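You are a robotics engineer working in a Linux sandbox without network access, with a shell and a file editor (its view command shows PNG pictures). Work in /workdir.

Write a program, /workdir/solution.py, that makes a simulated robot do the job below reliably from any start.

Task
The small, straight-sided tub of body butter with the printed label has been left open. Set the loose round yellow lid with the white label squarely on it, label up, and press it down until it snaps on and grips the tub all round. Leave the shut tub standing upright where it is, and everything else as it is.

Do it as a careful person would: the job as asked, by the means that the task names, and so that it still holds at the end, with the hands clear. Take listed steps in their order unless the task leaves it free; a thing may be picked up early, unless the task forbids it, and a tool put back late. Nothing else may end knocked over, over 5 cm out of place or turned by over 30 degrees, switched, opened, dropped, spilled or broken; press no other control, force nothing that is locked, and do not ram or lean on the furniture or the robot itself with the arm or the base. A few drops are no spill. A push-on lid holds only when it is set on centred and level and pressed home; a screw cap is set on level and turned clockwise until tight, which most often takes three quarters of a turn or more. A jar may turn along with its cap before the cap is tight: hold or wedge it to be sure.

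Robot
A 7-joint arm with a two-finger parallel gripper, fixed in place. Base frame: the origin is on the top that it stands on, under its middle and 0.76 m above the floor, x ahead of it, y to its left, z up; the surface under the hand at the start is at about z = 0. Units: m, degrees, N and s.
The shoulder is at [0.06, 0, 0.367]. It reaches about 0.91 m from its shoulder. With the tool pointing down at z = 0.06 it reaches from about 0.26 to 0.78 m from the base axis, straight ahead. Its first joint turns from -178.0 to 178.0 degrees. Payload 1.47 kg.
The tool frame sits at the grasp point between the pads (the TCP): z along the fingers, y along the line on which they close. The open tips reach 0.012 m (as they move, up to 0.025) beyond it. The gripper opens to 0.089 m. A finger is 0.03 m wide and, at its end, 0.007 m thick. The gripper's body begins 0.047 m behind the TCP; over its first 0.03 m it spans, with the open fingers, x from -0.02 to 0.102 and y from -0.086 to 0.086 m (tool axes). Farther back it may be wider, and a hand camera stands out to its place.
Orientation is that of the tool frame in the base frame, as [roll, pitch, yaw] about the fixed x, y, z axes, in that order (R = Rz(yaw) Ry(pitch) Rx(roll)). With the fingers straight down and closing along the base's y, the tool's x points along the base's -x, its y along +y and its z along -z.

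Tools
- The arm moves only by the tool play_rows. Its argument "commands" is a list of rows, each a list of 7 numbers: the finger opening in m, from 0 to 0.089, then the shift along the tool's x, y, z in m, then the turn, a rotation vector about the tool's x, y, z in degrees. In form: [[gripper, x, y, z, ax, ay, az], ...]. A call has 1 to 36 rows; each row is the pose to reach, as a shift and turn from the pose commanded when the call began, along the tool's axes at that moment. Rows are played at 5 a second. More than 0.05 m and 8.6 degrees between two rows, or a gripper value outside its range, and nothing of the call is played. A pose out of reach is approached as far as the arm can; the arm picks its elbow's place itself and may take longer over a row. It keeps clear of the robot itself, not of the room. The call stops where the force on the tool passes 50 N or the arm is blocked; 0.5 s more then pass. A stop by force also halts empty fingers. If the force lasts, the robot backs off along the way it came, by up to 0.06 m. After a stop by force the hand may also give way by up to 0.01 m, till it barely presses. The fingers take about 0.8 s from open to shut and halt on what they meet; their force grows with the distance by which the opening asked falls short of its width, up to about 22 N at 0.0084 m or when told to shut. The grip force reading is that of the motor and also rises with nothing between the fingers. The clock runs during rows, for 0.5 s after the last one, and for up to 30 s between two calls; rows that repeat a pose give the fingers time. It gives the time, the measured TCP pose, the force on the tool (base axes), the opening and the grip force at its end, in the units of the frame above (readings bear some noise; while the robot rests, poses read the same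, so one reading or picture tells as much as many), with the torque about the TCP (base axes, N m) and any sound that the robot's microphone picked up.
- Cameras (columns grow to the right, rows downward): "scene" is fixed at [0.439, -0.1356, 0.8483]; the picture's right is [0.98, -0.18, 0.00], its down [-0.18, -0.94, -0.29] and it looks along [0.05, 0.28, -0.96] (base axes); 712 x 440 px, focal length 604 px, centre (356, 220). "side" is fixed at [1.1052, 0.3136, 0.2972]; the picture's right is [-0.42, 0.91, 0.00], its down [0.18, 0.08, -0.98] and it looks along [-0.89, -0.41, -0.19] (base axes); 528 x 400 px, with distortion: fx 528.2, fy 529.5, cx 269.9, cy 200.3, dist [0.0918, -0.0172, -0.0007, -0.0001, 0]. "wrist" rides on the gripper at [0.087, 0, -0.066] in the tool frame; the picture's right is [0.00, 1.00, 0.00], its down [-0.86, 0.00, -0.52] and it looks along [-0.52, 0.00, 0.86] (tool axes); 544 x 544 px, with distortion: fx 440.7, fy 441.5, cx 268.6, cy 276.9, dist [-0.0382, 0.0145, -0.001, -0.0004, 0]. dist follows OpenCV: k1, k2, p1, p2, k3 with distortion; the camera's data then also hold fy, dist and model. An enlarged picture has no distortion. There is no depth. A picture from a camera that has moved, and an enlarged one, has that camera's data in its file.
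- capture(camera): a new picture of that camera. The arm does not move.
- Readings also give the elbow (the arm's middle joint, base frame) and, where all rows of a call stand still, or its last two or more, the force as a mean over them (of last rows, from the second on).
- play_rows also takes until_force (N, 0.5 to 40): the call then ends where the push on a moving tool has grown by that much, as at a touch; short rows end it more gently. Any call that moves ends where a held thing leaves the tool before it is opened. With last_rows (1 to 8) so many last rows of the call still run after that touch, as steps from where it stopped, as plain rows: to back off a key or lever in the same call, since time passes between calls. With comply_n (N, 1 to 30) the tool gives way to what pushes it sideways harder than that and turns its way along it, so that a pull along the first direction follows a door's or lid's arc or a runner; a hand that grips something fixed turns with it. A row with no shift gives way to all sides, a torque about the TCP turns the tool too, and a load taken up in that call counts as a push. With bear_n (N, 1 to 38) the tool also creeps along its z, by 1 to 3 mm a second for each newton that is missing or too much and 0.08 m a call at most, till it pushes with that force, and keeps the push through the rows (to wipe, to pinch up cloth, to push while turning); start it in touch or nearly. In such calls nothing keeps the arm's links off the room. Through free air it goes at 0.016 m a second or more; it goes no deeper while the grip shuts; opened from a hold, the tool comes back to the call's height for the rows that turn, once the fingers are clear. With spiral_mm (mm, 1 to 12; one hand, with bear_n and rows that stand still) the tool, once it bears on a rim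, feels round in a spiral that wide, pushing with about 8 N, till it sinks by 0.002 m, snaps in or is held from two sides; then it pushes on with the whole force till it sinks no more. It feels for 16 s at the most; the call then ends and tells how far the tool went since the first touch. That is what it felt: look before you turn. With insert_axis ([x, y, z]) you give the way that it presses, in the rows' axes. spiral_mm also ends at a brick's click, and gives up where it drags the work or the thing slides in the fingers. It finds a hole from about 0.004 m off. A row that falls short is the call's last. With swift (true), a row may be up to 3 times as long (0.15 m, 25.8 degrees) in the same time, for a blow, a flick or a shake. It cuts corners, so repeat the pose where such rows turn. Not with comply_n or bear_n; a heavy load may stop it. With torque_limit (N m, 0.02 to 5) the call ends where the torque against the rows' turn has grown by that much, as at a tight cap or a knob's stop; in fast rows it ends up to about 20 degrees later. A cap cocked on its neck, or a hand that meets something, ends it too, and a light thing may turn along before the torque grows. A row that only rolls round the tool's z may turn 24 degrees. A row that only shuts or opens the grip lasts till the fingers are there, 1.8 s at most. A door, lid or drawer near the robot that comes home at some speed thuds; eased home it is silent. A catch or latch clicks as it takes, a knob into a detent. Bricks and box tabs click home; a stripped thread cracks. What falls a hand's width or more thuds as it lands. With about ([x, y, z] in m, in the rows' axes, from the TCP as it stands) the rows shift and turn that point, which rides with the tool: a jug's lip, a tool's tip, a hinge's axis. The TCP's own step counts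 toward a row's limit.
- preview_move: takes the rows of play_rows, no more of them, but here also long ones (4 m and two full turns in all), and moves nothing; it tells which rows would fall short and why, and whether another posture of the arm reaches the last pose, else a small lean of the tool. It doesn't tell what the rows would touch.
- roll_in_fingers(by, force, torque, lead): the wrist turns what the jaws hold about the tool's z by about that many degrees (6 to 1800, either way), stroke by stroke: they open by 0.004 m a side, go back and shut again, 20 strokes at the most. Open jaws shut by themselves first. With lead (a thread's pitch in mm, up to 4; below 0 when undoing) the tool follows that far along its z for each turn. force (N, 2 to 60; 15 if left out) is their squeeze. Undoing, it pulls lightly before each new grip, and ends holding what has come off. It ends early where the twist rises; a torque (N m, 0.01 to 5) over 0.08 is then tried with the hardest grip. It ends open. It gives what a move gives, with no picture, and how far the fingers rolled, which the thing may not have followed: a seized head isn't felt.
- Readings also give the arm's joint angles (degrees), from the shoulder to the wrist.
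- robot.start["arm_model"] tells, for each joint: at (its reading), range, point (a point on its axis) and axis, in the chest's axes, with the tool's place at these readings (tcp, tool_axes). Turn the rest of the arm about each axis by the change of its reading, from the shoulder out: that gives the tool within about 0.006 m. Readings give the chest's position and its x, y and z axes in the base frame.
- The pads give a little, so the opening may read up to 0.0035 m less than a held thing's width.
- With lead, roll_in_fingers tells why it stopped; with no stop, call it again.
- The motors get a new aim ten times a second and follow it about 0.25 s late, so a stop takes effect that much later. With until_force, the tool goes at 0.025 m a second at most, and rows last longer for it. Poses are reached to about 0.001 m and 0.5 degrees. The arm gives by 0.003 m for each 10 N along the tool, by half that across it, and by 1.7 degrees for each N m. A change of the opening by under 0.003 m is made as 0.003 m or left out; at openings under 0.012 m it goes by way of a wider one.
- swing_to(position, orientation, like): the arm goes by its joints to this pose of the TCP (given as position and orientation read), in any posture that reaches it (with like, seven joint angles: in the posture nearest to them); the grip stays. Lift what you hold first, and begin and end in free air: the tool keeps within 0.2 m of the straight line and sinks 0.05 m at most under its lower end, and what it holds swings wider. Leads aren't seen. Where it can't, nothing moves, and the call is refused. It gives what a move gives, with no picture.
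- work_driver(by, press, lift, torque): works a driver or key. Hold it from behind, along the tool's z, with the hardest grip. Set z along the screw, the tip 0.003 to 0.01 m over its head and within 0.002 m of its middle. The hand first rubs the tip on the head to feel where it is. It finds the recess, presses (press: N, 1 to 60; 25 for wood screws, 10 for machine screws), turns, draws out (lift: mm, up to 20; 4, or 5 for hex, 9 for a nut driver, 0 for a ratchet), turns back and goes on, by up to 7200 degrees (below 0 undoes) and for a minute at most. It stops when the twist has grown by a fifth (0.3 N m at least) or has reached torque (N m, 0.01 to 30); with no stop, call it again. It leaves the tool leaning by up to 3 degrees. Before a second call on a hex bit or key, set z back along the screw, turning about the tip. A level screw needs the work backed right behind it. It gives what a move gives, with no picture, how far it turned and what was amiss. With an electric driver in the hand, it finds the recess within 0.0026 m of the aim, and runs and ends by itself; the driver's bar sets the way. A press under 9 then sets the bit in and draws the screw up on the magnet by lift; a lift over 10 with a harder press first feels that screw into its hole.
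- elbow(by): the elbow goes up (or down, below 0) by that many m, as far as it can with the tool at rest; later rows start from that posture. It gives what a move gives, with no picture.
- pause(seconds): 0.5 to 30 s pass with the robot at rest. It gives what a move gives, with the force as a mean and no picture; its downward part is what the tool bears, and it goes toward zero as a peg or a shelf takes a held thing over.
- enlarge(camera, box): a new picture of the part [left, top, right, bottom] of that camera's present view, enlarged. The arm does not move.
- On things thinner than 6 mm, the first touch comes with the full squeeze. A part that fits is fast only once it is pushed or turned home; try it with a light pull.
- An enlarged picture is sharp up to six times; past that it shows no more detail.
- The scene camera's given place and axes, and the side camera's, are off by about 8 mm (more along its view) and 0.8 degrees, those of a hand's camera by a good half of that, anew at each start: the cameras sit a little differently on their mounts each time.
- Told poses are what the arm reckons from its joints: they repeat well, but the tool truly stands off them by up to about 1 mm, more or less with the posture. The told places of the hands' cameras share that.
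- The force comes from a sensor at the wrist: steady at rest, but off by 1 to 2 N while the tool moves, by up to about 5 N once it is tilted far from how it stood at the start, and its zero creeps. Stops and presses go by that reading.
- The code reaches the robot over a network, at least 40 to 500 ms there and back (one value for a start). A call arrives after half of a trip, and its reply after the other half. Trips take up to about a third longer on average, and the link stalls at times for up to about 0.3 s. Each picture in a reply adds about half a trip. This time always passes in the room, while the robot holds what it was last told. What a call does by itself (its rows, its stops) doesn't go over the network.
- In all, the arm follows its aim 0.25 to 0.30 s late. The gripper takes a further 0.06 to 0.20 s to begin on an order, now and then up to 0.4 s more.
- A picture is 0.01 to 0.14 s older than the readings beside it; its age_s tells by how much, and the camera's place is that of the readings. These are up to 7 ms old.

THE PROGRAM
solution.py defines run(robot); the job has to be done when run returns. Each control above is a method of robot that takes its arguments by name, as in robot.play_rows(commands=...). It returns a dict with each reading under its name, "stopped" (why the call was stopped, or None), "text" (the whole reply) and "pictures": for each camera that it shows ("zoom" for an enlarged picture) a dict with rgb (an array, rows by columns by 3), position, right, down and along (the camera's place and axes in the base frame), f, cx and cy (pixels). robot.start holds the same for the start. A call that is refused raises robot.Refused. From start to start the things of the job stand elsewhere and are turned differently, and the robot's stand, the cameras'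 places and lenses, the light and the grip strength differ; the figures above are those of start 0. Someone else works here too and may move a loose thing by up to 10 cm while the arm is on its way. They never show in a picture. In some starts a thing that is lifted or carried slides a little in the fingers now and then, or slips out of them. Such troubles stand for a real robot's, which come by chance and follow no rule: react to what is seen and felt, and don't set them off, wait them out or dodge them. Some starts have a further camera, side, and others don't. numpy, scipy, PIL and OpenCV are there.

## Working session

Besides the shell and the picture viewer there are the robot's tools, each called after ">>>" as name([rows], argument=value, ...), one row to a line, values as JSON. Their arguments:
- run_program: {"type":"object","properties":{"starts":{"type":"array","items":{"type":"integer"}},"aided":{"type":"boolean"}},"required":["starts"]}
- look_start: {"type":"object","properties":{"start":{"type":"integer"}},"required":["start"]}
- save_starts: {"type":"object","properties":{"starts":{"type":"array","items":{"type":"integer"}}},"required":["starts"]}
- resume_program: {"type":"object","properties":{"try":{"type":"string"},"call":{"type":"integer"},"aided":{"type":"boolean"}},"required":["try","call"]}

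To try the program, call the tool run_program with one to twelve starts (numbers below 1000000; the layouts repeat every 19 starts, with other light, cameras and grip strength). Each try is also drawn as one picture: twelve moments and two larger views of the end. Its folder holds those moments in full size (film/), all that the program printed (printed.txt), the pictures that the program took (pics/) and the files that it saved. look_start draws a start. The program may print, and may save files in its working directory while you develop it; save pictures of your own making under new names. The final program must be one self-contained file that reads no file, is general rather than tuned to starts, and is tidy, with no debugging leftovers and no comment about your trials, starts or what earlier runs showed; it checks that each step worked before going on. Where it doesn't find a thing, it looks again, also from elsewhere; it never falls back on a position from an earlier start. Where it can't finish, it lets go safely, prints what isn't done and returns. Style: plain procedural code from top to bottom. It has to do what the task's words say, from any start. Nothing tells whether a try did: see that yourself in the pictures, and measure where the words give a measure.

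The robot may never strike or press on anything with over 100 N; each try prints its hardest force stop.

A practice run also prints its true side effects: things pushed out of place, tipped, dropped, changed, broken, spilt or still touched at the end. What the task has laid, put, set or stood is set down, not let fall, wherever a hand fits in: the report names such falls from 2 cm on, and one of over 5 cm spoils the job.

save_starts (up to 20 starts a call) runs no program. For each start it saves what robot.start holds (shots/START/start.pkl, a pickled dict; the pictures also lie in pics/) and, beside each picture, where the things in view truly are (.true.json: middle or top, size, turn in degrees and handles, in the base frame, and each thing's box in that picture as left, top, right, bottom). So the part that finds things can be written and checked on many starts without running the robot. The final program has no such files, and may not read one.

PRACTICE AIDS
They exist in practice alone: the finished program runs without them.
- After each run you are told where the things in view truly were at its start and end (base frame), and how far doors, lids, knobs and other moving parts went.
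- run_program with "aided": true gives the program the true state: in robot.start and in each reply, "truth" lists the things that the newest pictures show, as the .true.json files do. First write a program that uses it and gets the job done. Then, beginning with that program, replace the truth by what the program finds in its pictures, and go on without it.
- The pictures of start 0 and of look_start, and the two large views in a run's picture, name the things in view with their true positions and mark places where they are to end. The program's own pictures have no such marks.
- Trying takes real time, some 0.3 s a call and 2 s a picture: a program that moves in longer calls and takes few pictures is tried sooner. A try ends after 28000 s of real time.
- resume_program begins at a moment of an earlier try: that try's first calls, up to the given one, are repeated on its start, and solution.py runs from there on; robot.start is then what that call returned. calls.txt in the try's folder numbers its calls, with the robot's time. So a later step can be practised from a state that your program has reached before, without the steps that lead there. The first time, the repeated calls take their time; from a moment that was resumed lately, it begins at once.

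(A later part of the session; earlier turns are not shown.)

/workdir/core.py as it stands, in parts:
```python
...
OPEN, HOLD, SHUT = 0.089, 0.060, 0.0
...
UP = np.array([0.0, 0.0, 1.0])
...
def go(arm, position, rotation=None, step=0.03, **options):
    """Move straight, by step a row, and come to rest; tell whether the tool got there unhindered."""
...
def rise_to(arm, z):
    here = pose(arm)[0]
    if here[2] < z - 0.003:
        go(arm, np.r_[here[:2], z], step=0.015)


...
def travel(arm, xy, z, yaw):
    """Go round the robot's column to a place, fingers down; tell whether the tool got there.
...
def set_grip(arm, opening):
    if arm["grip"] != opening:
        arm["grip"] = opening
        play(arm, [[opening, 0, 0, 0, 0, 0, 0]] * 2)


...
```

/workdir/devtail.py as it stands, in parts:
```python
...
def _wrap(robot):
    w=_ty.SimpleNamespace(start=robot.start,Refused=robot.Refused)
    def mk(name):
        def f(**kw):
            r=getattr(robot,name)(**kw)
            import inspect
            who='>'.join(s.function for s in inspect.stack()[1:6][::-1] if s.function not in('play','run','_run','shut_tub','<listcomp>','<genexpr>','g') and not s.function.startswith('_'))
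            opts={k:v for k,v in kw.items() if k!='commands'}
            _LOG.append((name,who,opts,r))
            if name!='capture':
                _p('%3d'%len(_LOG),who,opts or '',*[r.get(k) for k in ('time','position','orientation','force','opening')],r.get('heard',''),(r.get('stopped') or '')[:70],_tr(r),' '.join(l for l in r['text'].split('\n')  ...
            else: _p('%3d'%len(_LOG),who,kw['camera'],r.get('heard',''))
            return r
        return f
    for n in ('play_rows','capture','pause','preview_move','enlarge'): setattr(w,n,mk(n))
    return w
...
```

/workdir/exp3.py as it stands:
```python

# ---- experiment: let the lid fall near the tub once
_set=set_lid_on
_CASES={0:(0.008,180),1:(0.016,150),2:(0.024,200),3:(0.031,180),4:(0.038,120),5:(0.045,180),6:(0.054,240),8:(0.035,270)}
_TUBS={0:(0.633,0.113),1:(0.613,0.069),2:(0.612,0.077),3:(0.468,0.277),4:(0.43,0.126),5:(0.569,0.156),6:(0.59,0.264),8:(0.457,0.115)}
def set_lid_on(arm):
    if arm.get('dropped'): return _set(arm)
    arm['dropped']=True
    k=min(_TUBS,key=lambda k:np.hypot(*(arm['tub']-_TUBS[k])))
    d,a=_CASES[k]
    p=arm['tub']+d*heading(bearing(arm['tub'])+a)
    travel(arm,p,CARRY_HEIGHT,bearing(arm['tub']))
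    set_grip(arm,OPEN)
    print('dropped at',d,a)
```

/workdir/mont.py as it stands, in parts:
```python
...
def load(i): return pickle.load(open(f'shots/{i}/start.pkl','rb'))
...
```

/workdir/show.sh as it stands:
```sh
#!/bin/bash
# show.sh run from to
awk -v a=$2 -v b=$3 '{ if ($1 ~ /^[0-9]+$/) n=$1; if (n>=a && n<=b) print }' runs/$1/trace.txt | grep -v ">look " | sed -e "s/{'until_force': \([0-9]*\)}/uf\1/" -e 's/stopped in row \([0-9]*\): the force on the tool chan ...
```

```bash
cd /workdir && sed -i "s/for n in ('play_rows','capture','pause','preview_move','enlarge')/for n in ('play_rows','capture','pause','preview_move','enlarge','elbow')/" devtail.py && cat core.py exp3.py devtail.py > solution.py; python -c "import solution"; grep -n "elbow')" solution.py
```

```text
634:    for n in ('play_rows','capture','pause','preview_move','enlarge','elbow'): setattr(w,n,mk(n))
```

>>> run_program(starts=[0,1,2,3,4,5,6,8], aided=true)

```text
start 0: the program ran to its end; ended at 125 s after 73 calls; force stops 0; side effects: none; picture: runs/021_start0/film.png
truly, at the start (base frame, m): body butter middle [0.632, 0.113, 0.025], turned -90.0 degrees; lid middle [0.55, -0.03, 0.005], turned 0.0 degrees; highlighter middle [0.3, 0.206, 0.008], turned 172.0 degrees; highlighter middle [0.274, 0.2, 0.008], turned 177.0 degrees; yellow highlighter cap middle [0.307, 0.251, 0.007], turned 172.0 degrees; highlighter middle [0.248, 0.194, 0.008], turned -178.0 degrees; pink highlighter cap middle [0.277, 0.246, 0.007], turned 177.0 degrees; green highlighter cap middle [0.247, 0.24, 0.007], turned -178.0 degrees; white earphone case lid middle [0.325, 0.35, 0.021], turned to -0.0 degrees (shut 0.0, open 115.0); white earphone case middle [0.325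, 0.35, 0.007], turned 25.0 degrees; crusted cream lip oil cap middle [0.765, 0.259, 0.008], turned 171.0 degrees; crusted white lip tint cap middle [0.784, 0.261, 0.006], turned 172.0 degrees; crusted cream lip oil middle [0.769, 0.283, 0.008], turned 171.0 degrees; long red black-cap lip gloss cap middle [0.808, 0.265, 0.008], turned 173.0 degrees; sponge middle [0.13, 0.12, 0.013]; crusted white lip tint middle [0.788, 0.287, 0.006], turned 172.0 degrees
truly, at the end (base frame, m): body butter middle [0.632, 0.112, 0.025], turned -90.0 degrees; lid middle [0.632, 0.112, 0.048], turned 17.0 degrees; long red black-cap lip gloss cap middle [0.808, 0.265, 0.008], turned 173.0 degrees; pink-cap lip gloss cap middle [0.84, 0.234, 0.007], turned 176.0 degrees; frosted-cap lip tint cap middle [0.858, 0.253, 0.009], turned 176.0 degrees; pink-cap lip gloss middle [0.842, 0.262, 0.007], turned 176.0 degrees; frosted-cap lip tint middle [0.86, 0.277, 0.009], turned 176.0 degrees; black lipstick middle [0.915, 0.168, 0.01], turned -76.0 degrees; flower-cap lip gloss cap middle [0.927, 0.2, 0.007], turned 106.0 degrees; coral and pink lip tint middle [0.935, 0.22, 0.008], turned -71.0 degrees; black lipstick cap middle [0.946, 0.175, 0.01], turned -76.0 degrees; flower-cap lip gloss middle [0.948, 0.206, 0.007], turned 106.0 degrees; highlighter middle [0.3, 0.206, 0.008], turned 172.0 degrees; yellow highlighter cap middle [0.307, 0.251, 0.007], turned 172.0 degrees; pale pink lemon-print lip gloss cap middle [0.986, 0.191, 0.009], turned 166.0 degrees; coral and pink lip tint cap middle [0.952, 0.226, 0.008], turned -71.0 degrees
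truly, parts that move: white earphone case lid turns from 0 (shut) to 115 (open) degrees: -0 at the start, -0 to -0 on the way, -0 at the end
dropped at 0.008 180
At a light pull the lid bears 2.0 N.
Done: the lid is snapped onto the tub.

start 1: the program ran to its end; ended at 219 s after 157 calls; force stops 0; side effects: none; picture: runs/021_start1/film.png
truly, at the start (base frame, m): body butter middle [0.613, 0.069, 0.025], turned -148.0 degrees; lid middle [0.55, -0.03, 0.005], turned 0.0 degrees
truly, at the end (base frame, m): body butter middle [0.613, 0.069, 0.025], turned -149.0 degrees; lid middle [0.568, 0.085, 0.03], turned -3.0 degrees; crusted cream lip oil cap middle [0.765, 0.259, 0.008], turned 171.0 degrees; crusted white lip tint cap middle [0.784, 0.261, 0.006], turned 172.0 degrees; crusted cream lip oil middle [0.769, 0.283, 0.008], turned 171.0 degrees; long red black-cap lip gloss cap middle [0.808, 0.265, 0.008], turned 173.0 degrees; short pink black-cap lip gloss cap middle [0.822, 0.248, 0.008], turned 173.0 degrees; highlighter middle [0.3, 0.206, 0.008], turned 172.0 degrees; crusted white lip tint middle [0.788, 0.287, 0.006], turned 172.0 degrees; yellow highlighter cap middle [0.307, 0.251, 0.007], turned 172.0 degrees; short pink black-cap lip gloss middle [0.825, 0.272, 0.008], turned 173.0 degrees; long red black-cap lip gloss middle [0.811, 0.29, 0.008], turned 173.0 degrees; highlighter middle [0.274, 0.2, 0.008], turned 177.0 degrees; pink highlighter cap middle [0.277, 0.246, 0.007], turned 177.0 degrees; highlighter middle [0.248, 0.194, 0.008], turned -178.0 degrees; white earphone case lid middle [0.325, 0.35, 0.021], turned to -0.0 degrees (shut 0.0, open 115.0)
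truly, parts that move: white earphone case lid turns from 0 (shut) to 115 (open) degrees: -0 at the start, -0 to -0 on the way, -0 at the end
dropped at 0.016 150
Not done: the tub is not shut, because the lid would not go on and hold.

start 2: the program ran to its end; ended at 74 s after 54 calls; force stops 0; side effects: none; picture: runs/021_start2/film.png
truly, at the start (base frame, m): body butter middle [0.612, 0.077, 0.025], turned 112.0 degrees; lid middle [0.55, -0.03, 0.005], turned 0.0 degrees; highlighter middle [0.3, 0.206, 0.008], turned 172.0 degrees; highlighter middle [0.274, 0.2, 0.008], turned 177.0 degrees; highlighter middle [0.248, 0.194, 0.008], turned -178.0 degrees; yellow highlighter cap middle [0.307, 0.251, 0.007], turned 172.0 degrees; pink highlighter cap middle [0.277, 0.246, 0.007], turned 177.0 degrees; green highlighter cap middle [0.247, 0.24, 0.007], turned -178.0 degrees; sponge middle [0.13, 0.12, 0.013]
truly, at the end (base frame, m): body butter middle [0.612, 0.077, 0.025], turned 112.0 degrees; lid middle [0.528, 0.025, 0.005], turned -121.0 degrees; highlighter middle [0.3, 0.206, 0.008], turned 172.0 degrees; highlighter middle [0.274, 0.2, 0.008], turned 177.0 degrees; highlighter middle [0.248, 0.194, 0.008], turned -178.0 degrees; yellow highlighter cap middle [0.307, 0.251, 0.007], turned 172.0 degrees; pink highlighter cap middle [0.277, 0.246, 0.007], turned 177.0 degrees; green highlighter cap middle [0.247, 0.24, 0.007], turned -178.0 degrees; white earphone case lid middle [0.325, 0.35, 0.021], turned to -0.0 degrees (shut 0.0, open 115.0); white earphone case middle [0.325, 0.35, 0.007], turned 25.0 degrees; sponge middle [0.13, 0.12, 0.013]; crusted cream lip oil cap middle [0.765, 0.259, 0.008],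 turned 171.0 degrees; yellow duck figure middle [0.317, 0.438, 0.028], turned 30.0 degrees; small white dish middle [0.102, 0.28, 0.015], turned 0.0 degrees; panda figure middle [0.413, 0.489, 0.039], turned 0.0 degrees; lilac pill case lid middle [0.322, 0.498, 0.062], turned to -0.0 degrees (shut 0.0, open 115.0)
truly, parts that move: white earphone case lid turns from 0 (shut) to 115 (open) degrees: -0 at the start, -0 to -0 on the way, -0 at the end; lilac pill case lid turns from 0 (shut) to 115 (open) degrees: -0 at the start, -0 to -0 on the way, -0 at the end; pink keepsake box lid turns from 0 (shut) to 115 (open) degrees: -0 at the start, -0 to -0 on the way, -0 at the end
dropped at 0.024 200
Not done: the tub is not shut, because the lid is nowhere to be seen with its label up.

start 3: the program ran to its end; ended at 93 s after 55 calls; force stops 0; side effects: none; picture: runs/021_start3/film.png
truly, at the start (base frame, m): body butter middle [0.469, 0.278, 0.025], turned 43.0 degrees; lid middle [0.55, 0.02, 0.005], turned 0.0 degrees
truly, at the end (base frame, m): body butter middle [0.469, 0.278, 0.025], turned 43.0 degrees; lid middle [0.367, 0.203, 0.005], turned -139.0 degrees; highlighter middle [0.3, 0.256, 0.008], turned 172.0 degrees; highlighter middle [0.274, 0.25, 0.008], turned 177.0 degrees; highlighter middle [0.248, 0.244, 0.008], turned -178.0 degrees; yellow highlighter cap middle [0.307, 0.301, 0.007], turned 172.0 degrees; pink highlighter cap middle [0.277, 0.296, 0.007], turned 177.0 degrees; green highlighter cap middle [0.247, 0.29, 0.007], turned -178.0 degrees; sponge middle [0.13, 0.17, 0.013]; white earphone case lid middle [0.325, 0.4, 0.021], turned to -0.0 degrees (shut 0.0, open 115.0); white earphone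 case middle [0.325, 0.4, 0.007], turned 25.0 degrees; small white dish middle [0.177, 0.33, 0.015], turned 0.0 degrees
truly, parts that move: white earphone case lid turns from 0 (shut) to 115 (open) degrees: -0 at the start, -0 to -0 on the way, -0 at the end
dropped at 0.031 180
Not done: the tub is not shut, because the lid is nowhere to be seen with its label up.

start 4: the program ran to its end; ended at 86 s after 54 calls; force stops 0; side effects: none; picture: runs/021_start4/film.png
truly, at the start (base frame, m): body butter middle [0.428, 0.126, 0.025], turned 68.0 degrees; highlighter middle [0.3, 0.256, 0.008], turned 172.0 degrees; yellow highlighter cap middle [0.307, 0.301, 0.007], turned 172.0 degrees; lid middle [0.55, 0.02, 0.005], turned 0.0 degrees; highlighter middle [0.274, 0.25, 0.008], turned 177.0 degrees; pink highlighter cap middle [0.277, 0.296, 0.007], turned 177.0 degrees; white earphone case lid middle [0.325, 0.4, 0.021], turned to -0.0 degrees (shut 0.0, open 115.0); highlighter middle [0.248, 0.244, 0.008], turned -178.0 degrees; white earphone case middle [0.325, 0.4, 0.007], turned 25.0 degrees; green highlighter cap middle [0.247, 0.29, 0.007], turned -178.0 degrees; crusted cream lip oil cap middle [0.765, 0.309, 0.008], turned 171.0 degrees; crusted white lip tint cap middle [0.784, 0.311, 0.006], turned 172.0 degrees; crusted cream lip oil middle [0.769, 0.333, 0.008], turned 171.0 degrees; yellow duck figure middle [0.317, 0.488, 0.028], turned 30.0 degrees; panda figure middle [0.413, 0.539, 0.039], turned 0.0 degrees; crusted white lip tint middle [0.788, 0.337, 0.006], turned 172.0 degrees
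truly, at the end (base frame, m): body butter middle [0.428, 0.126, 0.025], turned 68.0 degrees; lid middle [0.343, 0.194, 0.005], turned 88.0 degrees; highlighter middle [0.3, 0.256, 0.008], turned 172.0 degrees; highlighter middle [0.274, 0.25, 0.008], turned 177.0 degrees; highlighter middle [0.248, 0.244, 0.008], turned -178.0 degrees; yellow highlighter cap middle [0.307, 0.301, 0.007], turned 172.0 degrees; pink highlighter cap middle [0.277, 0.296, 0.007], turned 177.0 degrees; green highlighter cap middle [0.247, 0.29, 0.007], turned -178.0 degrees; sponge middle [0.13, 0.17, 0.013]; white earphone case lid middle [0.325, 0.4, 0.021], turned to -0.0 degrees (shut 0.0, open 115.0); white earphone case middle [0.325, 0.4, 0.007], turned 25.0 degrees; crusted cream lip oil cap middle [0.765, 0.309, 0.008], turned 171.0 degrees; crusted white lip tint cap middle [0.784, 0.311, 0.006], turned 172.0 degrees; crusted cream lip oil middle [0.769, 0.333, 0.008], turned 171.0 degrees
truly, parts that move: white earphone case lid turns from 0 (shut) to 115 (open) degrees: -0 at the start, -0 to -0 on the way, -0 at the end; lilac pill case lid turns from 0 (shut) to 115 (open) degrees: -0 at the start, -0 to -0 on the way, -0 at the end; pink keepsake box lid turns from 0 (shut) to 115 (open) degrees: -0 at the start, -0 to -0 on the way, -0 at the end
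dropped at 0.038 120
Not done: the tub is not shut, because the lid is nowhere to be seen with its label up.

start 5: the program ran to its end; ended at 79 s after 54 calls; force stops 0; side effects: none; picture: runs/021_start5/film.png
truly, at the start (base frame, m): body butter middle [0.569, 0.156, 0.025], turned -166.0 degrees; highlighter middle [0.25, 0.256, 0.008], turned 172.0 degrees; highlighter middle [0.224, 0.25, 0.008], turned 177.0 degrees; highlighter middle [0.198, 0.244, 0.008], turned -178.0 degrees; yellow highlighter cap middle [0.257, 0.301, 0.007], turned 172.0 degrees; lid middle [0.5, 0.02, 0.005], turned 0.0 degrees; pink highlighter cap middle [0.227, 0.296, 0.007], turned 177.0 degrees; green highlighter cap middle [0.197, 0.29, 0.007], turned -178.0 degrees; white earphone case lid middle [0.275, 0.4, 0.021], turned to -0.0 degrees (shut 0.0, open 115.0); sponge middle [0.08, 0.17, 0.013]; white earphone case middle [0.275, 0.4, 0.007], turned 25.0 degrees; small white dish middle [0.121, 0.33, 0.015], turned 0.0 degrees
truly, at the end (base frame, m): body butter middle [0.569, 0.156, 0.025], turned -166.0 degrees; lid middle [0.532, 0.143, 0.033], turned 3.0 degrees; highlighter middle [0.25, 0.256, 0.008], turned 172.0 degrees; highlighter middle [0.224, 0.25, 0.008], turned 177.0 degrees; highlighter middle [0.198, 0.244, 0.008], turned -178.0 degrees; yellow highlighter cap middle [0.257, 0.301, 0.007], turned 172.0 degrees; pink highlighter cap middle [0.227, 0.296, 0.007], turned 177.0 degrees; green highlighter cap middle [0.197, 0.29, 0.007], turned -178.0 degrees; crusted cream lip oil cap middle [0.715, 0.309, 0.008], turned 171.0 degrees; white earphone case lid middle [0.275, 0.4, 0.021], turned to -0.0 degrees (shut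 0.0, open 115.0); crusted white lip tint cap middle [0.734, 0.311, 0.006], turned 172.0 degrees; white earphone case middle [0.275, 0.4, 0.007], turned 25.0 degrees; sponge middle [0.08, 0.17, 0.013]; crusted cream lip oil middle [0.719, 0.333, 0.008], turned 171.0 degrees; long red black-cap lip gloss cap middle [0.758, 0.315, 0.008], turned 173.0 degrees; short pink black-cap lip gloss cap middle [0.772, 0.298, 0.008], turned 173.0 degrees
truly, parts that move: white earphone case lid turns from 0 (shut) to 115 (open) degrees: -0 at the start, -0 to -0 on the way, -0 at the end
dropped at 0.045 180
Not done: the tub is not shut, because the lid is nowhere to be seen with its label up.

start 6: the program ran to its end; ended at 97 s after 60 calls; force stops 0; side effects: none; picture: runs/021_start6/film.png
truly, at the start (base frame, m): body butter middle [0.59, 0.264, 0.025], turned 145.0 degrees; lid middle [0.55, -0.03, 0.005], turned 0.0 degrees; highlighter middle [0.3, 0.206, 0.008], turned 172.0 degrees; yellow highlighter cap middle [0.307, 0.251, 0.007], turned 172.0 degrees; highlighter middle [0.274, 0.2, 0.008], turned 177.0 degrees; pink highlighter cap middle [0.277, 0.246, 0.007], turned 177.0 degrees; highlighter middle [0.248, 0.194, 0.008], turned -178.0 degrees; white earphone case lid middle [0.325, 0.35, 0.021], turned to -0.0 degrees (shut 0.0, open 115.0); green highlighter cap middle [0.247, 0.24, 0.007], turned -178.0 degrees; crusted cream lip oil cap middle [0.765, 0.259, 0.008], turned 171.0 degrees; white earphone case middle [0.325, 0.35, 0.007], turned 25.0 degrees; crusted white lip tint cap middle [0.784, 0.261, 0.006], turned 172.0 degrees; crusted cream lip oil middle [0.769, 0.283, 0.008], turned 171.0 degrees;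 long red black-cap lip gloss cap middle [0.808, 0.265, 0.008], turned 173.0 degrees; crusted white lip tint middle [0.788, 0.287, 0.006], turned 172.0 degrees; short pink black-cap lip gloss cap middle [0.822, 0.248, 0.008], turned 173.0 degrees
truly, at the end (base frame, m): body butter middle [0.59, 0.264, 0.025], turned 145.0 degrees; highlighter middle [0.3, 0.206, 0.008], turned 172.0 degrees; lid middle [0.589, 0.227, 0.034], turned 13.0 degrees; highlighter middle [0.274, 0.2, 0.008], turned 177.0 degrees; highlighter middle [0.248, 0.194, 0.008], turned -178.0 degrees; yellow highlighter cap middle [0.307, 0.251, 0.007], turned 172.0 degrees; pink highlighter cap middle [0.277, 0.246, 0.007], turned 177.0 degrees; green highlighter cap middle [0.247, 0.24, 0.007], turned -178.0 degrees; white earphone case lid middle [0.325, 0.35, 0.021], turned to -0.0 degrees (shut 0.0, open 115.0); white earphone case middle [0.325, 0.35, 0.007], turned 25.0 degrees; sponge middle [0.13, 0.12, 0.013]; small white dish middle [0.13, 0.237, 0.015], turned 0.0 degrees; crusted cream lip oil cap middle [0.765, 0.259, 0.008], turned 171.0 degrees; yellow duck figure middle [0.317, 0.438, 0.028], turned 30.0 degrees; crusted white lip tint cap middle [0.784, 0.261, 0.006], turned 172.0 degrees; crusted cream lip oil middle [0.769, 0.283, 0.008], turned 171.0 degrees
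truly, parts that move: white earphone case lid turns from 0 (shut) to 115 (open) degrees: -0 at the start, -0 to -0 on the way, -0 at the end; lilac pill case lid turns from 0 (shut) to 115 (open) degrees: -0 at the start, -0 to -0 on the way, -0 at the end; pink keepsake box lid turns from 0 (shut) to 115 (open) degrees: -0 at the start, -0 to -0 on the way, -0 at the end
dropped at 0.054 240
Not done: the tub is not shut, because the lid is nowhere to be seen with its label up.

start 8: the program ran to its end; ended at 99 s after 54 calls; force stops 0; side effects: none; picture: runs/021_start8/film.png
truly, at the start (base frame, m): body butter middle [0.457, 0.115, 0.025], turned 44.0 degrees; yellow highlighter cap middle [0.257, 0.301, 0.007], turned 172.0 degrees; highlighter middle [0.25, 0.256, 0.008], turned 172.0 degrees; pink highlighter cap middle [0.227, 0.296, 0.007], turned 177.0 degrees; highlighter middle [0.224, 0.25, 0.008], turned 177.0 degrees; green highlighter cap middle [0.197, 0.29, 0.007], turned -178.0 degrees; highlighter middle [0.198, 0.244, 0.008], turned -178.0 degrees; white earphone case lid middle [0.275, 0.4, 0.021], turned to -0.0 degrees (shut 0.0, open 115.0); white earphone case middle [0.275, 0.4, 0.007], turned 25.0 degrees; glue bottle cap middle [0.193, 0.538, 0.164], turned 20.0 degrees; yellow duck figure middle [0.267, 0.488, 0.028], turned 30.0 degrees; glue bottle middle [0.193, 0.538, 0.125], turned 20.0 degrees; sponge middle [0.08, 0.17, 0.013]; cream pot lid middle [0.193, 0.538, 0.075], turned 0.0 degrees; lilac pill case lid middle [0.272, 0.548, 0.062], turned to -0.0 degrees (shut 0.0, open 115.0); small white dish middle [0.08, 0.381, 0.015], turned 0.0 degrees
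truly, at the end (base frame, m): body butter middle [0.457, 0.115, 0.025], turned 44.0 degrees; lid middle [0.488, 0.01, 0.005], turned -20.0 degrees; highlighter middle [0.25, 0.256, 0.008], turned 172.0 degrees; highlighter middle [0.224, 0.25, 0.008], turned 177.0 degrees; highlighter middle [0.198, 0.244, 0.008], turned -178.0 degrees; yellow highlighter cap middle [0.257, 0.301, 0.007], turned 172.0 degrees; pink highlighter cap middle [0.227, 0.296, 0.007], turned 177.0 degrees; green highlighter cap middle [0.197, 0.29, 0.007], turned -178.0 degrees; white earphone case lid middle [0.275, 0.4, 0.021], turned to -0.0 degrees (shut 0.0, open 115.0); white earphone case middle [0.275, 0.4, 0.007], turned 25.0 degrees; sponge middle [0.08, 0.17, 0.013]
truly, parts that move: white earphone case lid turns from 0 (shut) to 115 (open) degrees: -0 at the start, -0 to -0 on the way, -0 at the end; lilac pill case lid turns from 0 (shut) to 115 (open) degrees: -0 at the start, -0 to -0 on the way, -0 at the end; pink keepsake box lid turns from 0 (shut) to 115 (open) degrees: -0 at the start, -0 to -0 on the way, -0 at the end
dropped at 0.035 270
Not done: the tub is not shut, because the lid is nowhere to be seen with its label up.
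```

```bash
cd /workdir && cat > ends.py <<'E'
import pickle,sys,numpy as np
from PIL import Image
ims=[]
for spec in sys.argv[2:]:
    d,who=spec.split(':')
    L=pickle.load(open(f'runs/{d}/log.pkl','rb'))
    k=[i for i,(n,w,o,r) in enumerate(L) if w.startswith('set_lid_on')][-1] if who=='last' else [i for i,(n,w,o,r) in enumerate(L) if w.startswith('set_lid_on') and 'set_grip' in w][0] if who=='drop' else int(who)-1
    for n,w,o,r in L[k:]:
        if n=='capture' and 'wrist' in r['pictures']:
            ims.append(np.asarray(Image.fromarray(r['pictures']['wrist']['rgb']).resize((400,400))))
            print(d,[(t['centre'],t['tilt']) for t in r.get('truth',[]) if t['name']=='lid' and t['size'][0]>0.06]); break
while len(ims)%4: ims.append(np.zeros_like(ims[0]))
Image.fromarray(np.vstack([np.hstack(ims[i:i+4]) for i in range(0,len(ims),4)])).save(sys.argv[1])
E
python ends.py ends021.png 021_start{0,1,2,3,4,5,6,8}:drop; ./show.sh 021_start1 26 40 150
```

```text
021_start0 [([0.622, 0.111, 0.052], 11)]
021_start1 [([0.568, 0.084, 0.031], 51)]
021_start2 [([0.528, 0.025, 0.005], 180)]
021_start3 [([0.367, 0.203, 0.005], 180)]
021_start4 [([0.343, 0.194, 0.005], 180)]
021_start5 [([0.532, 0.143, 0.033], 61)]
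021_start6 [([0.589, 0.227, 0.034], 66)]
021_start8 [([0.488, 0.01, 0.005], 180)]
 26 set_lid_on>t>go  45.2 [0.5991,0.0753,0.1057] [180.0,-0.1,7.3] [0.1,0.3,0.0] 0.0705   b[0.613,0.069,0.025]/0 l[0.599,0.075,0.091]/0 
 27 set_lid_on>set_grip  46.8 [0.5991,0.0753,0.1057] [180.0,-0.1,7.3] [0.1,0.4,0.0] 0.0887   b[0.613,0.069,0.025]/0 l[0.568,0.084,0.031]/51 
 28 find_lid>t>go  48.6 [0.5992,0.0756,0.1702] [179.9,-0.3,7.8] [0.1,0.3,-0.3] 0.0887   b[0.613,0.069,0.025]/0 l[0.568,0.084,0.031]/51 
       = lid None
       = spot_lid []
       = spot_lid []
 32 find_lid>likely_places>t>go  52.4 [0.5989,0.075,0.2801] [-179.8,0.3,7.8] [-0.3,0.6,-0.4] 0.0887   b[0.613,0.069,0.025]/0 l[0.568,0.084,0.031]/51 
       = spot_lid []
       = spot_lid []
 35 find_lid>likely_places>t>go  56.5 [0.517,-0.1313,0.2803] [-180.0,-0.1,-15.7] [0.2,0.5,-0.3] 0.0887   b[0.613,0.069,0.025]/0 l[0.568,0.084,0.031]/5
 36 find_lid>likely_places>t>go  59.2 [0.3694,-0.2593,0.2799] [179.9,-0.2,-40.1] [0.1,0.1,0.1] 0.0887   b[0.613,0.069,0.025]/0 
       = spot_lid []
       = spot_lid [array([0.578,0.098])]
 39 find_lid>t>go  63.0 [0.5112,-0.117,0.2246] [-179.9,0.0,-14.7] [0.2,0.1,-0.4] 0.0887   b[0.613,0.069,0.025]/0 l[0.568,0.084,0.031]/51 
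 40 find_lid>t>go  65.9 [0.5771,0.0976,0.1702] [179.7,0.2,10.4] [0.1,0.3,0.0] 0.0887   b[0.613,0.069,0.025]/0 l[0.568,0.084,0.031]/51 
```

View /workdir/ends021.png

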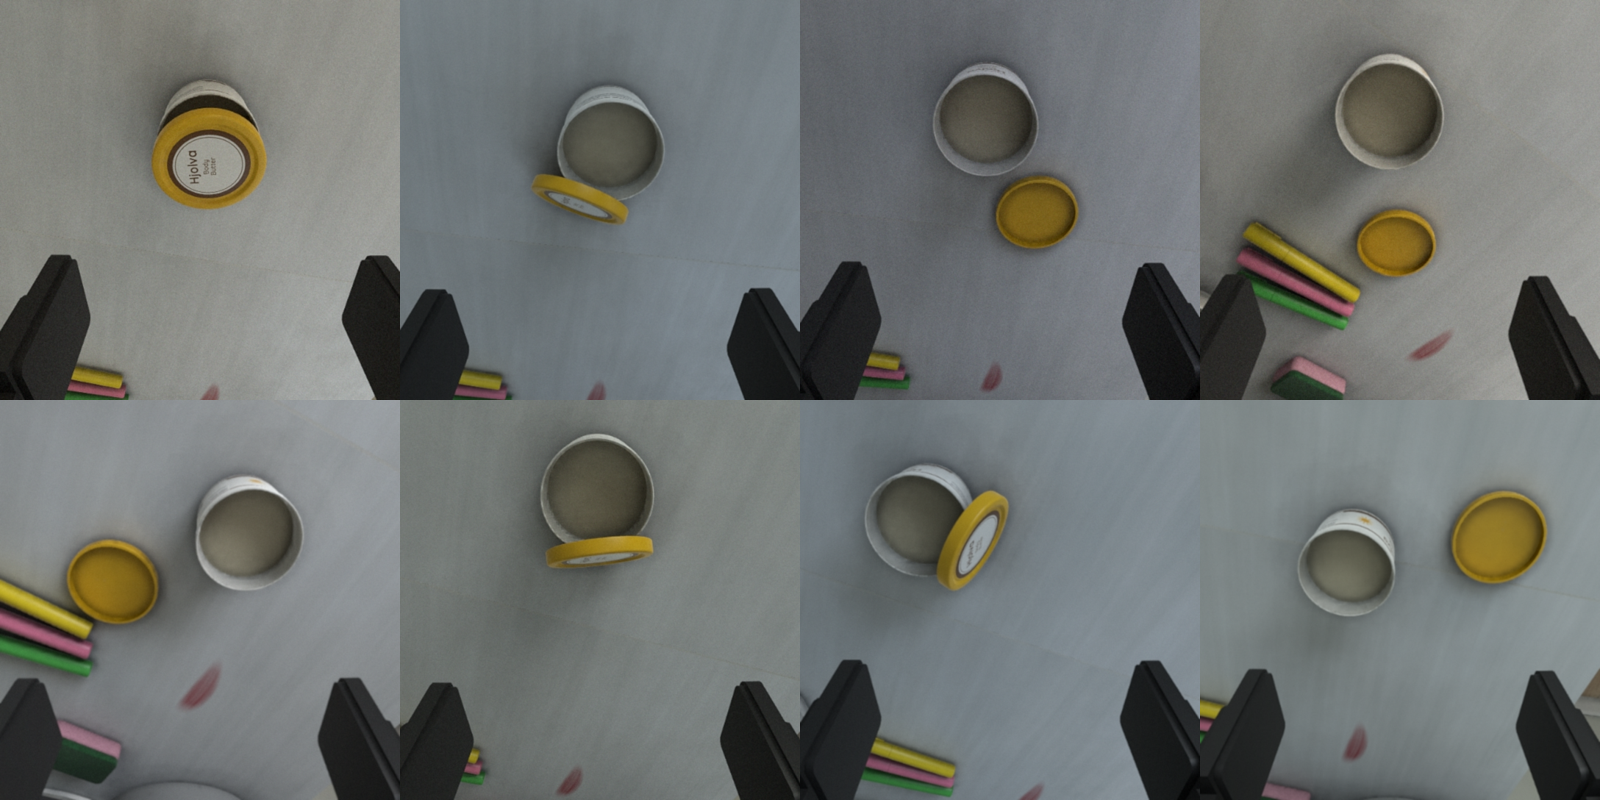

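```bash
cd /workdir && cat > exp4.py <<'E'

# ---- experiment: low drops, aided
def shut_tub(arm):
    T={t['name']:np.array(t['centre']) for t in arm['robot'].start['truth']}
    lid,tub=np.array([0.55,-0.03,0]),np.array([0.613,0.069,0])
    key=int(abs(arm['robot'].start['pictures']['scene']['position'][0])*1e4)
    rng=np.random.default_rng(key)
    d=rng.uniform(0.014,0.066)
    way=(tub-lid)/np.linalg.norm(tub-lid)
    travel(arm,lid,0.06,0); go(arm,lid+0.019*UP,step=0.01); set_grip(arm,HOLD); rise_to(arm,0.08)
    travel(arm,tub-d*way,0.073,0)
    set_grip(arm,OPEN)
    r=arm['robot'].capture(camera='wrist')
    for t in r['truth']:
        if t['name']=='lid' and t['size'][0]>0.06: print('offset %.0f'%(d*1000),t['centre'],t['tilt'],'dist %.0f'%(1000*np.hypot(*(np.array(t['centre'])-tub)[:2])))
E
cat core.py exp4.py devtail.py > solution.py; python -c "import solution"
```

```text
(no output)
```

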